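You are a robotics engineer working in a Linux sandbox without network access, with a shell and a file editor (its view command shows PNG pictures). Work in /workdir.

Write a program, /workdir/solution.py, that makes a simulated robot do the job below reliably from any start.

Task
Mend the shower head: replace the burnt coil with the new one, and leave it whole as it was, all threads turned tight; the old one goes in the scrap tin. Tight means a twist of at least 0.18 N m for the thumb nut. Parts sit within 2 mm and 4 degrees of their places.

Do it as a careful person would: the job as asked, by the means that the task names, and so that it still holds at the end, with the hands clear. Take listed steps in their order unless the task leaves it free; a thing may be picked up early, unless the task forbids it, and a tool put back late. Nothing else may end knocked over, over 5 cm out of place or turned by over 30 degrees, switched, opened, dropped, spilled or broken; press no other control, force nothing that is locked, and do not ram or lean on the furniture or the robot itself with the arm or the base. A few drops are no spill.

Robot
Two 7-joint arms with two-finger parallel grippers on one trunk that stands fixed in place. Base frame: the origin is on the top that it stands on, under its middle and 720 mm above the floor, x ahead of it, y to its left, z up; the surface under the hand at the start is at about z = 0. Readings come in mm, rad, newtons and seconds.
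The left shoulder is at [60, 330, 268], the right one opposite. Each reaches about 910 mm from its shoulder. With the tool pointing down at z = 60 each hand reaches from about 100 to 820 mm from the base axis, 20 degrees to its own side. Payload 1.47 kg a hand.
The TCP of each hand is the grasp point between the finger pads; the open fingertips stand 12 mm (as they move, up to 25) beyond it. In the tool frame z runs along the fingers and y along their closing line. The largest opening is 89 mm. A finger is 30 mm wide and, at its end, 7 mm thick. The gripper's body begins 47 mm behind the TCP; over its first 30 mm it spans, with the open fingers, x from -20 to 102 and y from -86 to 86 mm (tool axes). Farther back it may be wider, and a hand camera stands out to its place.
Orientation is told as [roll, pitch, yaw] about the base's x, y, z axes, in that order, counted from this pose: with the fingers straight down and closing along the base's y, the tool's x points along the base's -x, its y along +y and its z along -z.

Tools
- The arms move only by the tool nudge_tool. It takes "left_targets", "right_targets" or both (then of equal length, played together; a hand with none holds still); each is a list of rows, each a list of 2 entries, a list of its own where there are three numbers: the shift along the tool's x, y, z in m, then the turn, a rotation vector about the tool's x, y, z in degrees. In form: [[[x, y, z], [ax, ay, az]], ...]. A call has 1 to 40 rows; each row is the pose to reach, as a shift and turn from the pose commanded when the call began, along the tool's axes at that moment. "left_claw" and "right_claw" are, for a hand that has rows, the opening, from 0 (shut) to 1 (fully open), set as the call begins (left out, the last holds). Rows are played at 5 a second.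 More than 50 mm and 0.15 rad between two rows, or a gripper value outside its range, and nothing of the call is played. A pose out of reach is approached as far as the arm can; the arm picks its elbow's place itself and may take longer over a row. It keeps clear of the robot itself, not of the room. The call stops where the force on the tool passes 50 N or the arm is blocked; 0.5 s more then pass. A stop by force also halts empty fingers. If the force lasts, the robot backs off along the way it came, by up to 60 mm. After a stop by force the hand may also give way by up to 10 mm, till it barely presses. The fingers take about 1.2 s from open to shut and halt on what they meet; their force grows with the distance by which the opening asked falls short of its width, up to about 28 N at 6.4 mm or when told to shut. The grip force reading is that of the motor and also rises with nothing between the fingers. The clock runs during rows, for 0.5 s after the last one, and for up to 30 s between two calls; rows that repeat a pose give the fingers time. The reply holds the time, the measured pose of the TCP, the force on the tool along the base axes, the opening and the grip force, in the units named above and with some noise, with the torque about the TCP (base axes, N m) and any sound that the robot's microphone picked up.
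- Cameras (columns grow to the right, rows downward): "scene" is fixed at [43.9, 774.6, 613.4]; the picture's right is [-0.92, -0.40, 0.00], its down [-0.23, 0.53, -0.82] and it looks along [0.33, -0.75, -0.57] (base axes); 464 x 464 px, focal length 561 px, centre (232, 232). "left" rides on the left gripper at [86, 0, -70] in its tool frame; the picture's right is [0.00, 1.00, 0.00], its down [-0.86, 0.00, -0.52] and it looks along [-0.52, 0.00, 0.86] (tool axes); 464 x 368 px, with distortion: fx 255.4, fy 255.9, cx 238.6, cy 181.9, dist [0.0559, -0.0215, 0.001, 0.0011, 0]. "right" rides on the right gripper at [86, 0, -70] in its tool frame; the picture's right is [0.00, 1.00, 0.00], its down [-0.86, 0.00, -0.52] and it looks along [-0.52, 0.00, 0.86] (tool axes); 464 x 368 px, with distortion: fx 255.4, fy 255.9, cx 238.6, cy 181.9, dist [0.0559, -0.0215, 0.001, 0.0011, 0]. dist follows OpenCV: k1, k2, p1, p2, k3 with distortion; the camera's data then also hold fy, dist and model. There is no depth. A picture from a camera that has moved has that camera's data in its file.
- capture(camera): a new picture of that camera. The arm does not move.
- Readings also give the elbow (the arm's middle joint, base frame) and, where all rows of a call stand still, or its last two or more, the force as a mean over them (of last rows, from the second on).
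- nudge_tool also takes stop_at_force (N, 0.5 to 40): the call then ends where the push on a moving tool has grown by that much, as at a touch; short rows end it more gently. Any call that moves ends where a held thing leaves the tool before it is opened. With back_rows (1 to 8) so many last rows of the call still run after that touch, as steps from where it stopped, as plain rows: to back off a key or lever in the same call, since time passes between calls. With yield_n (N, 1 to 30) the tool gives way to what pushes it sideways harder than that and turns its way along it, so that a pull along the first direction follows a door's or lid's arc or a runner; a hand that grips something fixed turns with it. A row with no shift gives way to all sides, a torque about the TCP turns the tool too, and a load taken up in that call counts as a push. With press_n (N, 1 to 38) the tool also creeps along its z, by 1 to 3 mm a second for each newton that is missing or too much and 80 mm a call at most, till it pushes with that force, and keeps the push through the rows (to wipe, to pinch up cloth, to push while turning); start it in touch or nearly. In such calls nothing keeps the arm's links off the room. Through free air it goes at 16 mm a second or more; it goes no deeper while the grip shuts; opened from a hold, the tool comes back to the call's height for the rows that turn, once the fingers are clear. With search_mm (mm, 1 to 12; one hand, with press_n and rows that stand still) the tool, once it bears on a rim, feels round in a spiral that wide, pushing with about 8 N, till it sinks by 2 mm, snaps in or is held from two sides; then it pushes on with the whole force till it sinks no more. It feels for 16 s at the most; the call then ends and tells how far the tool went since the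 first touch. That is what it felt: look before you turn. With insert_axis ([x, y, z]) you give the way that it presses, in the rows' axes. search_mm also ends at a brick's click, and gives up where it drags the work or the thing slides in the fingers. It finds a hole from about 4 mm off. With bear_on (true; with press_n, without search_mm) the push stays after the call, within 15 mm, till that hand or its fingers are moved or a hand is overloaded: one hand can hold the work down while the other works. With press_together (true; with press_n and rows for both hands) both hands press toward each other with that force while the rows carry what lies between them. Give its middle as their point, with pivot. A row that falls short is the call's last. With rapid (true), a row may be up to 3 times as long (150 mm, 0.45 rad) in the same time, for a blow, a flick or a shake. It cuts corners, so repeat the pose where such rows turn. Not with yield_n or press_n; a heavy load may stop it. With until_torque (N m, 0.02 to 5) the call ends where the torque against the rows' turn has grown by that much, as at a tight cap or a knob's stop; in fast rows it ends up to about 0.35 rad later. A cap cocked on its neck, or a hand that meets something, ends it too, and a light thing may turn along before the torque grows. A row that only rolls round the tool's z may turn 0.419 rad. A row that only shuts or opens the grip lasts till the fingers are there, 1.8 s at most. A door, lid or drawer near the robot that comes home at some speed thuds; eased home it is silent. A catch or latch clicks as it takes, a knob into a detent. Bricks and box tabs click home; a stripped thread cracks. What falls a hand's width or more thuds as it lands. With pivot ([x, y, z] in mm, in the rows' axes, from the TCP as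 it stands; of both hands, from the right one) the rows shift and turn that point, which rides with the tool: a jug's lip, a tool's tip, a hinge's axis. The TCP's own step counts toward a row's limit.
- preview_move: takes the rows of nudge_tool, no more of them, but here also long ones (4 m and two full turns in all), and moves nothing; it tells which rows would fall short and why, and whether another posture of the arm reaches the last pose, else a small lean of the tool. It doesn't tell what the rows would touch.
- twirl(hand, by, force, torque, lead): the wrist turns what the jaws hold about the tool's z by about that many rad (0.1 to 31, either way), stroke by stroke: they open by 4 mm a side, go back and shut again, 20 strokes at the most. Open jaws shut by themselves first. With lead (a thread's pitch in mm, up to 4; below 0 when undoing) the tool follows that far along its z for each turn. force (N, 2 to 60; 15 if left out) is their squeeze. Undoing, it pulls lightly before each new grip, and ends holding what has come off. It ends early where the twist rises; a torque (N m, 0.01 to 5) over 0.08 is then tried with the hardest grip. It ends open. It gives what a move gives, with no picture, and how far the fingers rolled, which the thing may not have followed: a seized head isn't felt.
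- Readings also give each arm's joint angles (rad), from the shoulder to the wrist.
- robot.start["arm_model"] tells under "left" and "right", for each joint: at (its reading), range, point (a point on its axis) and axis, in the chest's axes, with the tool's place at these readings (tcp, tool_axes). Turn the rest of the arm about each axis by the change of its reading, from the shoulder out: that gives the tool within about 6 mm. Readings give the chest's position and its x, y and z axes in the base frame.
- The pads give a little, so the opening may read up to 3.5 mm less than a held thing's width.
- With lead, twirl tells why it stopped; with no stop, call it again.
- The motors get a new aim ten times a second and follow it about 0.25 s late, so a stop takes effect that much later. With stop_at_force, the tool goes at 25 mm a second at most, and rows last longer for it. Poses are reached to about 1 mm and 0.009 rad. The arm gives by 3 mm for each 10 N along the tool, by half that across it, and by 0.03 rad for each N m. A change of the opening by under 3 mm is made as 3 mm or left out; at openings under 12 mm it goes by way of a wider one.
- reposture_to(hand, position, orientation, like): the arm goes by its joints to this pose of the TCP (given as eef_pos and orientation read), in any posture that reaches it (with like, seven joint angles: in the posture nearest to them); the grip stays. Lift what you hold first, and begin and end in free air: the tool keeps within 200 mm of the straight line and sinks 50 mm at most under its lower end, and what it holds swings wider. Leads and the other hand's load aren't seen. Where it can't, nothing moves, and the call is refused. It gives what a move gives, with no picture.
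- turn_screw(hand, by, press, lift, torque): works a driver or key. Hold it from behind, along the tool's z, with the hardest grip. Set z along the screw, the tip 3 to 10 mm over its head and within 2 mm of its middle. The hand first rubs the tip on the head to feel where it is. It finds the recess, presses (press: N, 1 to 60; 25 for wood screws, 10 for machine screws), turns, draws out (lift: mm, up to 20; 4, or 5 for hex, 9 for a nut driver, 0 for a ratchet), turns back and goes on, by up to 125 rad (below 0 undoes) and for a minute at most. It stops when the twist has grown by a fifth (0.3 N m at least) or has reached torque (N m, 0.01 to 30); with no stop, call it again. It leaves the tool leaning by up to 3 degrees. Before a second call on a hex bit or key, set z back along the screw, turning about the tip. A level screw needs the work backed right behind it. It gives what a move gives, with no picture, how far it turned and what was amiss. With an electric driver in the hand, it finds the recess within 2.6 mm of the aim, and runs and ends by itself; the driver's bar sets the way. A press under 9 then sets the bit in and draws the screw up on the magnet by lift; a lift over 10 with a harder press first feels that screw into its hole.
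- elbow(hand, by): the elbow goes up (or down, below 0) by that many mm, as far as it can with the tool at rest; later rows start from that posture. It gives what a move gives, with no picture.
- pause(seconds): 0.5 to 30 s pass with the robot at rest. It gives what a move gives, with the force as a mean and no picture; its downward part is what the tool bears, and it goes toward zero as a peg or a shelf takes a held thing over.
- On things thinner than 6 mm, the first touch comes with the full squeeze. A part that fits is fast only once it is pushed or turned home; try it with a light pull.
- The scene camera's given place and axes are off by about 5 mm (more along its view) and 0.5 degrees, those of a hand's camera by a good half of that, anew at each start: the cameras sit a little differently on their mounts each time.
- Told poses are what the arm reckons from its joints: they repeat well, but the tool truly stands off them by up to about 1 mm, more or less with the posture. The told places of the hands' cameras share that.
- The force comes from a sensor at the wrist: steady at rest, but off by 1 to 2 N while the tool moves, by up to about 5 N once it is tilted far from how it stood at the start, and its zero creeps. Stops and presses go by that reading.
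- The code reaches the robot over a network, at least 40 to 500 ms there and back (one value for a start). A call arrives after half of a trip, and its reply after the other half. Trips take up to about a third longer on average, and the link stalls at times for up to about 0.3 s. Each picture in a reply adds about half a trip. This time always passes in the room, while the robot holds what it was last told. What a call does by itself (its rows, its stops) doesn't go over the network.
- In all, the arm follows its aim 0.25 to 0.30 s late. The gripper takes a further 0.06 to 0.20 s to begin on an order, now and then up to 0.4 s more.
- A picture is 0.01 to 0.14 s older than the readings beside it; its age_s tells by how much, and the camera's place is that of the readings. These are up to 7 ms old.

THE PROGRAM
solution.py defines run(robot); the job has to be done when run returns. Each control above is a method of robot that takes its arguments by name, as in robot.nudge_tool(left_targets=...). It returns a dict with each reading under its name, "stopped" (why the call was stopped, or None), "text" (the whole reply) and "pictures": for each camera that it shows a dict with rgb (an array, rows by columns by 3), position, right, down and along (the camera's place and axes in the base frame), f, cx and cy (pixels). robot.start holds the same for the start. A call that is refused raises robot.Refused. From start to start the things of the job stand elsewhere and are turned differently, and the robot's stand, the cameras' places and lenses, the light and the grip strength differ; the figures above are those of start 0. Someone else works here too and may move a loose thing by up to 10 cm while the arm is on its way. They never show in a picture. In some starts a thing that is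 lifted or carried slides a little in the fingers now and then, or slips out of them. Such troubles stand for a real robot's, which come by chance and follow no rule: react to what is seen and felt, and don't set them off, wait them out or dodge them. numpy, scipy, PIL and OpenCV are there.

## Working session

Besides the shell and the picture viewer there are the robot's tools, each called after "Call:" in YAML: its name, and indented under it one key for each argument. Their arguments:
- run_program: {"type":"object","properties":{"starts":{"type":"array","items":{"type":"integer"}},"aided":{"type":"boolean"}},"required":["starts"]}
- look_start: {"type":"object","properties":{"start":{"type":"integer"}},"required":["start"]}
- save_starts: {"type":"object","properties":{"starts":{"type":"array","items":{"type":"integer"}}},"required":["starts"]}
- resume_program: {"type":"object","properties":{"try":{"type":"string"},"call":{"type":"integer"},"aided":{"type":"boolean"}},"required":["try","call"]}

Start 0 reads:
clock: 0.0
left_eef_pos: [366.6, 138.6, 402.2]
left_orientation: [0.0, 0.0, 0.002]
left_ft_force: [0.0, 0.0, -0.1]
left_ft_torque: [0.01, -0.01, 0.0]
left_opening: 88.8
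left_finger_force: 0.1
left_joint angles: [1.012, -0.389, -0.342, 1.897, -0.127, 1.613, -2.45]
left_elbow: [40.1, 395.1, 558.1]
right_eef_pos: [374.3, -115.1, 427.6]
right_orientation: [0.0, 0.002, 0.0]
right_ft_force: [-0.1, 0.1, 0.0]
right_ft_torque: [-0.01, -0.02, 0.0]
right_opening: 88.8
right_finger_force: 0.0
right_joint angles: [0.963, -0.288, -0.286, 1.747, -0.08, 1.672, -2.463]
right_elbow: [52.1, -367.0, 563.0]
chest position: [-0.1, -0.1, 268.1]
chest axes: [[1.0, -0.0002, 0.0], [0.0002, 1.0, 0.0], [0.0, 0.0, 1.0]]
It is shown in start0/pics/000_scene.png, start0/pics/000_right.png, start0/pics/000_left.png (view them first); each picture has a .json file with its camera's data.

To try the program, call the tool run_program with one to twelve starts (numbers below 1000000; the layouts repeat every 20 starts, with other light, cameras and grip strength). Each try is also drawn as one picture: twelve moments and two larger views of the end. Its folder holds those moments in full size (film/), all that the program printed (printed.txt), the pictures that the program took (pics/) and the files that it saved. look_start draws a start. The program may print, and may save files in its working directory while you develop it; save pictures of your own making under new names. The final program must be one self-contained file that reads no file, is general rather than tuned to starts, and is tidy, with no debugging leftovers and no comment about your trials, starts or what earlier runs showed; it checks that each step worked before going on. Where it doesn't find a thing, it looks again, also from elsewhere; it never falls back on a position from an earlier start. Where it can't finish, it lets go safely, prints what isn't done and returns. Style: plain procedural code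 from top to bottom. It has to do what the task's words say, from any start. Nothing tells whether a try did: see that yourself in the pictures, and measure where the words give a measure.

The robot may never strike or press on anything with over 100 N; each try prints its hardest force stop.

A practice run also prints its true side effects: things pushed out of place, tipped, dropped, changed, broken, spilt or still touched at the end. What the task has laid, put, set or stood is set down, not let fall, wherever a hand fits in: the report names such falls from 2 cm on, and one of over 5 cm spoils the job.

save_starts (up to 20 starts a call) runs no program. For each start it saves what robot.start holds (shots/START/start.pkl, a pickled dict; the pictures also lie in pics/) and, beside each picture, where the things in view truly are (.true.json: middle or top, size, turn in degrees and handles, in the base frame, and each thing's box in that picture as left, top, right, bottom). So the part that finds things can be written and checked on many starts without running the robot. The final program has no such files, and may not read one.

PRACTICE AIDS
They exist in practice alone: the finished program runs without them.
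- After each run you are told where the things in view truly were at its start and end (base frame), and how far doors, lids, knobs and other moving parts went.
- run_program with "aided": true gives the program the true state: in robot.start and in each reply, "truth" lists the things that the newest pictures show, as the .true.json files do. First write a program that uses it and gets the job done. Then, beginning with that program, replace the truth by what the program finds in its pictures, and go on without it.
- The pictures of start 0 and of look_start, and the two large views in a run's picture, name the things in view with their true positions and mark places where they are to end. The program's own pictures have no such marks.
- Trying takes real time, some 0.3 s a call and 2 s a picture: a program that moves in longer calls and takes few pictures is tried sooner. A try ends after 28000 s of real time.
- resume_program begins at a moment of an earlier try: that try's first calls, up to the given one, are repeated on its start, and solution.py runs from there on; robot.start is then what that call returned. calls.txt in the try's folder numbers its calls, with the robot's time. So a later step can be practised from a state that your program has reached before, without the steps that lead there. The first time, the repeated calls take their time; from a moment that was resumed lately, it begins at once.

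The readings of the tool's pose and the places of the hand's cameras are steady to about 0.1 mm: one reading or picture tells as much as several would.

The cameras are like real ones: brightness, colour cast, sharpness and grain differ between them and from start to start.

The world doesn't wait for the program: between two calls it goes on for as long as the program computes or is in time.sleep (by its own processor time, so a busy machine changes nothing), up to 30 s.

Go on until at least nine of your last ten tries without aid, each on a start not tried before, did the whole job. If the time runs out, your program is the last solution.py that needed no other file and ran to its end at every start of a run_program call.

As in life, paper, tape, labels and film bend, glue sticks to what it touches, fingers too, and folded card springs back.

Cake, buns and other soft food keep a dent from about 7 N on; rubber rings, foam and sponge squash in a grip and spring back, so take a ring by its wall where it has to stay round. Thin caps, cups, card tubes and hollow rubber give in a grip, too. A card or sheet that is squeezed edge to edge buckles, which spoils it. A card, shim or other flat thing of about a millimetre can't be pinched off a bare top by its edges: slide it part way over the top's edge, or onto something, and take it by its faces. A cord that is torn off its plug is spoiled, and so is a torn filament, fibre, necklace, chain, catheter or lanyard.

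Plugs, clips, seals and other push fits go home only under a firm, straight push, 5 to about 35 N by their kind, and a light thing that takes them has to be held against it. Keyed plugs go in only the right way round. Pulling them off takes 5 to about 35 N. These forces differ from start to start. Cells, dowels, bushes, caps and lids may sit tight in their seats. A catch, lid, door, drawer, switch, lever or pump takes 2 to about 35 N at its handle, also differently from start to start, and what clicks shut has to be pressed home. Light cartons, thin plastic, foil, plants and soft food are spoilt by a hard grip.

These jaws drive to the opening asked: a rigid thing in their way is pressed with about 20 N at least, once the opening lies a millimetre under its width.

```bash
cd /workdir; ls -laR . | head -50; for f in start0/pics/*.json; do echo $f; cat $f; echo; done
```

```text
.:
total 16
drwxr-xr-x  4 agent agent 4096 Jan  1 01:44 .
drwxr-xr-x 22 root  root  4096 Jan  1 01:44 ..
drwxr-xr-x  2 agent agent 4096 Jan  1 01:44 pics
drwxr-xr-x  3 agent agent 4096 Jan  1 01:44 start0

./pics:
total 8
drwxr-xr-x 2 agent agent 4096 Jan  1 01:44 .
drwxr-xr-x 4 agent agent 4096 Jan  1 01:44 ..

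./start0:
total 12
drwxr-xr-x 3 agent agent 4096 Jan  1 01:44 .
drwxr-xr-x 4 agent agent 4096 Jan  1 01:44 ..
drwxr-xr-x 2 agent agent 4096 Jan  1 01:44 pics

./start0/pics:
total 852
drwxr-xr-x 2 agent agent   4096 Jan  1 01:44 .
drwxr-xr-x 3 agent agent   4096 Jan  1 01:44 ..
-rw-r--r-- 1 agent agent    269 Jan  1  1970 000_left.json
-rw-r--r-- 1 agent agent 264824 Jan  1  1970 000_left.png
-rw-r--r-- 1 agent agent    270 Jan  1  1970 000_right.json
-rw-r--r-- 1 agent agent 254203 Jan  1  1970 000_right.png
-rw-r--r-- 1 agent agent    194 Jan  1  1970 000_scene.json
-rw-r--r-- 1 agent agent 325774 Jan  1  1970 000_scene.png
start0/pics/000_left.json
{"position": [280.0, 138.2, 472.6], "right": [0.0001, 1.0, 0.0019], "down": [0.8557, -0.0011, 0.5175], "along": [0.5175, 0.0015, -0.8557], "f": 255.4, "cx": 238.6, "cy": 181.9, "fy": 255.9, "dist": [0.0559, -0.0215, 0.001, 0.0011, 0], "model": "radial", "age_s": 0.018}
start0/pics/000_right.json
{"position": [288.2, -114.7, 497.2], "right": [0.0023, 1.0, 0.0016], "down": [0.8563, -0.0028, 0.5165], "along": [0.5165, 0.0002, -0.8563], "f": 255.4, "cx": 238.6, "cy": 181.9, "fy": 255.9, "dist": [0.0559, -0.0215, 0.001, 0.0011, 0], "model": "radial", "age_s": 0.037}
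start0/pics/000_scene.json
{"position": [43.9, 774.6, 613.4], "right": [-0.9168, -0.3992, 0.0], "down": [-0.2286, 0.525, -0.8199], "along": [0.3273, -0.7517, -0.5726], "f": 560.9, "cx": 232.0, "cy": 232.0, "age_s": 0.053}
```

View /workdir/start0/pics/000_scene.png

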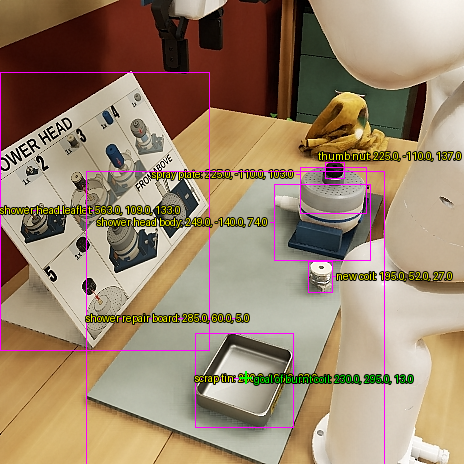

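View /workdir/start0/pics/000_right.png

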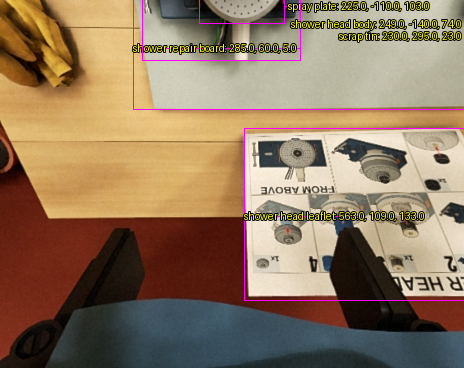

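View /workdir/start0/pics/000_left.png

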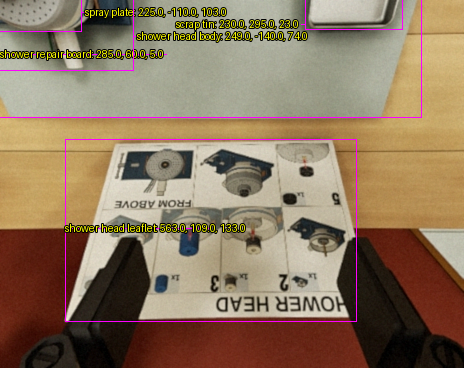

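Call:
save_starts:
  starts: [0,1,2,3,4,5,6,7,8,9,10,11,12,13,14,15,16,17,18,19]

```text
shots/0: start.pkl, pics/000_scene.true.json, pics/000_right.true.json, pics/000_left.true.json
shots/1: start.pkl, pics/000_scene.true.json, pics/000_right.true.json, pics/000_left.true.json
shots/2: start.pkl, pics/000_scene.true.json, pics/000_right.true.json, pics/000_left.true.json
shots/3: start.pkl, pics/000_scene.true.json, pics/000_right.true.json, pics/000_left.true.json
shots/4: start.pkl, pics/000_scene.true.json, pics/000_right.true.json, pics/000_left.true.json
shots/5: start.pkl, pics/000_scene.true.json, pics/000_right.true.json, pics/000_left.true.json
shots/6: start.pkl, pics/000_scene.true.json, pics/000_right.true.json, pics/000_left.true.json
shots/7: start.pkl, pics/000_scene.true.json, pics/000_right.true.json, pics/000_left.true.json
shots/8: start.pkl, pics/000_scene.true.json, pics/000_right.true.json, pics/000_left.true.json
shots/9: start.pkl, pics/000_scene.true.json, pics/000_right.true.json, pics/000_left.true.json
shots/10: start.pkl, pics/000_scene.true.json, pics/000_right.true.json, pics/000_left.true.json
shots/11: start.pkl, pics/000_scene.true.json, pics/000_right.true.json, pics/000_left.true.json
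shots/12: start.pkl, pics/000_scene.true.json, pics/000_right.true.json, pics/000_left.true.json
shots/13: start.pkl, pics/000_scene.true.json, pics/000_right.true.json, pics/000_left.true.json
shots/14: start.pkl, pics/000_scene.true.json, pics/000_right.true.json, pics/000_left.true.json
shots/15: start.pkl, pics/000_scene.true.json, pics/000_right.true.json, pics/000_left.true.json
shots/16: start.pkl, pics/000_scene.true.json, pics/000_right.true.json, pics/000_left.true.json
shots/17: start.pkl, pics/000_scene.true.json, pics/000_right.true.json, pics/000_left.true.json
shots/18: start.pkl, pics/000_scene.true.json, pics/000_right.true.json, pics/000_left.true.json
shots/19: start.pkl, pics/000_scene.true.json, pics/000_right.true.json, pics/000_left.true.json
```

```bash
cd /workdir; ls -R shots | head -40; cat shots/0/pics/*scene*.true.json; nproc; free -g; python3 -c "import cv2, scipy, numpy; print(cv2.__version__, scipy.__version__, numpy.__version__)"; pip list 2>/dev/null
```

```text
shots:
0
1
10
11
12
13
14
15
16
17
18
19
2
3
4
5
6
7
8
9

shots/0:
pics
start.pkl

shots/0/pics:
000_left.json
000_left.png
000_left.true.json
000_right.json
000_right.png
000_right.true.json
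000_scene.json
000_scene.png
000_scene.true.json

shots/1:
pics
start.pkl
{"time_s": 0.0, "things": [{"name": "spray plate", "centre": [225.0, -110.0, 103.0], "size": [116.0, 116.0, 51.0], "yaw": -90.0, "tilt": 0, "foot_top_z": [78.0, 129.0], "box": [300, 167, 366, 213]}, {"name": "new coil", "centre": [195.0, 52.0, 27.0], "size": [36.0, 33.0, 36.0], "yaw": -32.0, "tilt": 0, "foot_top_z": [9.0, 45.0], "box": [308, 261, 332, 292]}, {"name": "thumb nut", "centre": [225.0, -110.0, 137.0], "size": [30.0, 30.0, 16.0], "yaw": -90.0, "tilt": 0, "foot_top_z": [129.0, 145.0], "box": [325, 162, 344, 178]}, {"name": "scrap tin", "top": [230.0, 295.0, 13.0], "size": [108.0, 88.0], "yaw": -90.0}, {"name": "shower head leaflet", "centre": [563.0, 109.0, 133.0], "size": [420.0, 193.0, 265.0], "yaw": -89.0, "tilt": 0, "foot_top_z": [0.0, 265.0], "box": [0, 72, 209, 350]}, {"name": "shower repair board", "centre": [285.0, 60.0, 5.0], "size": [670.0, 270.0, 9.0], "yaw": -90.0, "tilt": 0, "foot_top_z": [0.0, 9.0], "box": [86, 171, 384, 464]}, {"name": "shower head body", "centre": [249.0, -140.0, 74.0], "size": [230.0, 164.0, 129.0], "yaw": -90.0, "tilt": 0, "foot_top_z": [9.0, 138.0], "box": [274, 184, 370, 260]}, {"name": "scrap tin", "centre": [230.0, 295.0, 23.0], "size": [120.0, 100.0, 28.0], "yaw": -90.0, "tilt": 0, "foot_top_z": [9.0, 37.0], "box": [195, 333, 293, 427]}]}2
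               total        used        free      shared  buff/cache   available
Mem:               3           0           3           0           0           3
Swap:              0           0           0
4.12.0 1.16.1 2.3.5
```

```bash
cd /workdir; cat > /tmp/a.py <<'E'
import json,glob,pickle
for s in range(20):
    T={}
    for c in ['scene','left','right']:
        for t in json.load(open(f'shots/{s}/pics/000_{c}.true.json'))['things']:
            k=t['name']+('_top' if 'top' in t else '')
            T[k]=t
    print('start',s)
    for k,t in T.items():
        print('   ',k,t.get('centre',t.get('top')),t['size'],t['yaw'],t.get('foot_top_z'),t.get('handles',''))
    d=pickle.load(open(f'shots/{s}/start.pkl','rb'))
    print('   ',d['left_eef_pos'],d['right_eef_pos'],d['pictures']['scene']['position'], d['chest position'] if 'chest position' in d else '')
d=pickle.load(open(f'shots/0/start.pkl','rb'))
for k,v in d.items():
    if k!='pictures': print(k,repr(v))
print({k:(v if k!='rgb' else v.shape) for k,v in d['pictures']['left'].items()})
E
python3 /tmp/a.py
```

```text
start 0
    spray plate [225.0, -110.0, 103.0] [116.0, 116.0, 51.0] -90.0 [78.0, 129.0] 
    new coil [195.0, 52.0, 27.0] [36.0, 33.0, 36.0] -32.0 [9.0, 45.0] 
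    thumb nut [225.0, -110.0, 137.0] [30.0, 30.0, 16.0] -90.0 [129.0, 145.0] 
    scrap tin_top [230.0, 295.0, 13.0] [108.0, 88.0] -90.0 None 
    shower head leaflet [563.0, 109.0, 133.0] [420.0, 193.0, 265.0] -89.0 [0.0, 265.0] 
    shower repair board [285.0, 60.0, 5.0] [670.0, 270.0, 9.0] -90.0 [0.0, 9.0] 
    shower head body [249.0, -140.0, 74.0] [230.0, 164.0, 129.0] -90.0 [9.0, 138.0] 
    scrap tin [230.0, 295.0, 23.0] [120.0, 100.0, 28.0] -90.0 [9.0, 37.0] 
    [366.6, 138.6, 402.2] [374.3, -115.1, 427.6] [ 43.9 774.6 613.4] [-0.1, -0.1, 268.1]
start 1
    spray plate [225.0, -160.0, 103.0] [116.0, 116.0, 51.0] -90.0 [78.0, 129.0] 
    new coil [196.0, 55.0, 27.0] [36.0, 33.0, 36.0] -76.0 [9.0, 45.0] 
    thumb nut [225.0, -160.0, 137.0] [30.0, 30.0, 16.0] -90.0 [129.0, 145.0] 
    scrap tin_top [230.0, 245.0, 13.0] [108.0, 88.0] -90.0 None 
    shower head leaflet [564.0, 99.0, 133.0] [420.0, 193.0, 265.0] -90.0 [0.0, 265.0] 
    shower head body [249.0, -190.0, 74.0] [230.0, 164.0, 129.0] -90.0 [9.0, 138.0] 
    shower repair board [285.0, 10.0, 5.0] [670.0, 270.0, 9.0] -90.0 [0.0, 9.0] 
    [502.5, 88.4, 374.2] [340.8, -192.1, 396.4] [  63.9 -118.9 1009.8] [0.1, -0.1, 268.1]
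start 2
    spray plate [225.0, -160.0, 103.0] [116.0, 116.0, 51.0] -90.0 [78.0, 129.0] 
    new coil [114.0, 33.0, 17.0] [36.0, 33.0, 36.0] -71.0 [-6.0, 40.0] 
    thumb nut [225.0, -160.0, 137.0] [30.0, 30.0, 16.0] -90.0 [129.0, 145.0] 
    scrap tin_top [230.0, 245.0, 13.0] [108.0, 88.0] -90.0 None 
    shower head leaflet [545.0, -32.0, 133.0] [420.0, 193.0, 265.0] -92.0 [0.0, 265.0] 
    shower repair board [285.0, 10.0, 5.0] [670.0, 270.0, 9.0] -90.0 [0.0, 9.0] 
    shower head body [249.0, -190.0, 74.0] [230.0, 164.0, 129.0] -90.0 [9.0, 138.0] 
    scrap tin [230.0, 245.0, 23.0] [120.0, 100.0, 28.0] -90.0 [9.0, 37.0] Traceback (most recent call last):
  File "/tmp/a.py", line 10, in <module>
    print('   ',k,t.get('centre',t.get('top')),t['size'],t['yaw'],t.get('foot_top_z'),t.get('handles',''))
                                               ~^^^^^^^^
KeyError: 'size'
```

```bash
cd /workdir; cat > /tmp/m.py <<'E'
import cv2,numpy as np
for name,rng in [('a',range(0,9)),('b',range(9,20))]:
    ims=[cv2.imread(f'shots/{s}/pics/000_scene.png') for s in rng]
    while len(ims)%(3 if name=='a' else 4): ims.append(np.zeros_like(ims[0]))
    n=3 if name=='a' else 4
    cv2.imwrite(f'pics/scenes_{name}.png',np.vstack([np.hstack(ims[i:i+n]) for i in range(0,len(ims),n)]))
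E
python3 /tmp/m.py
```

```text
(no output)
```

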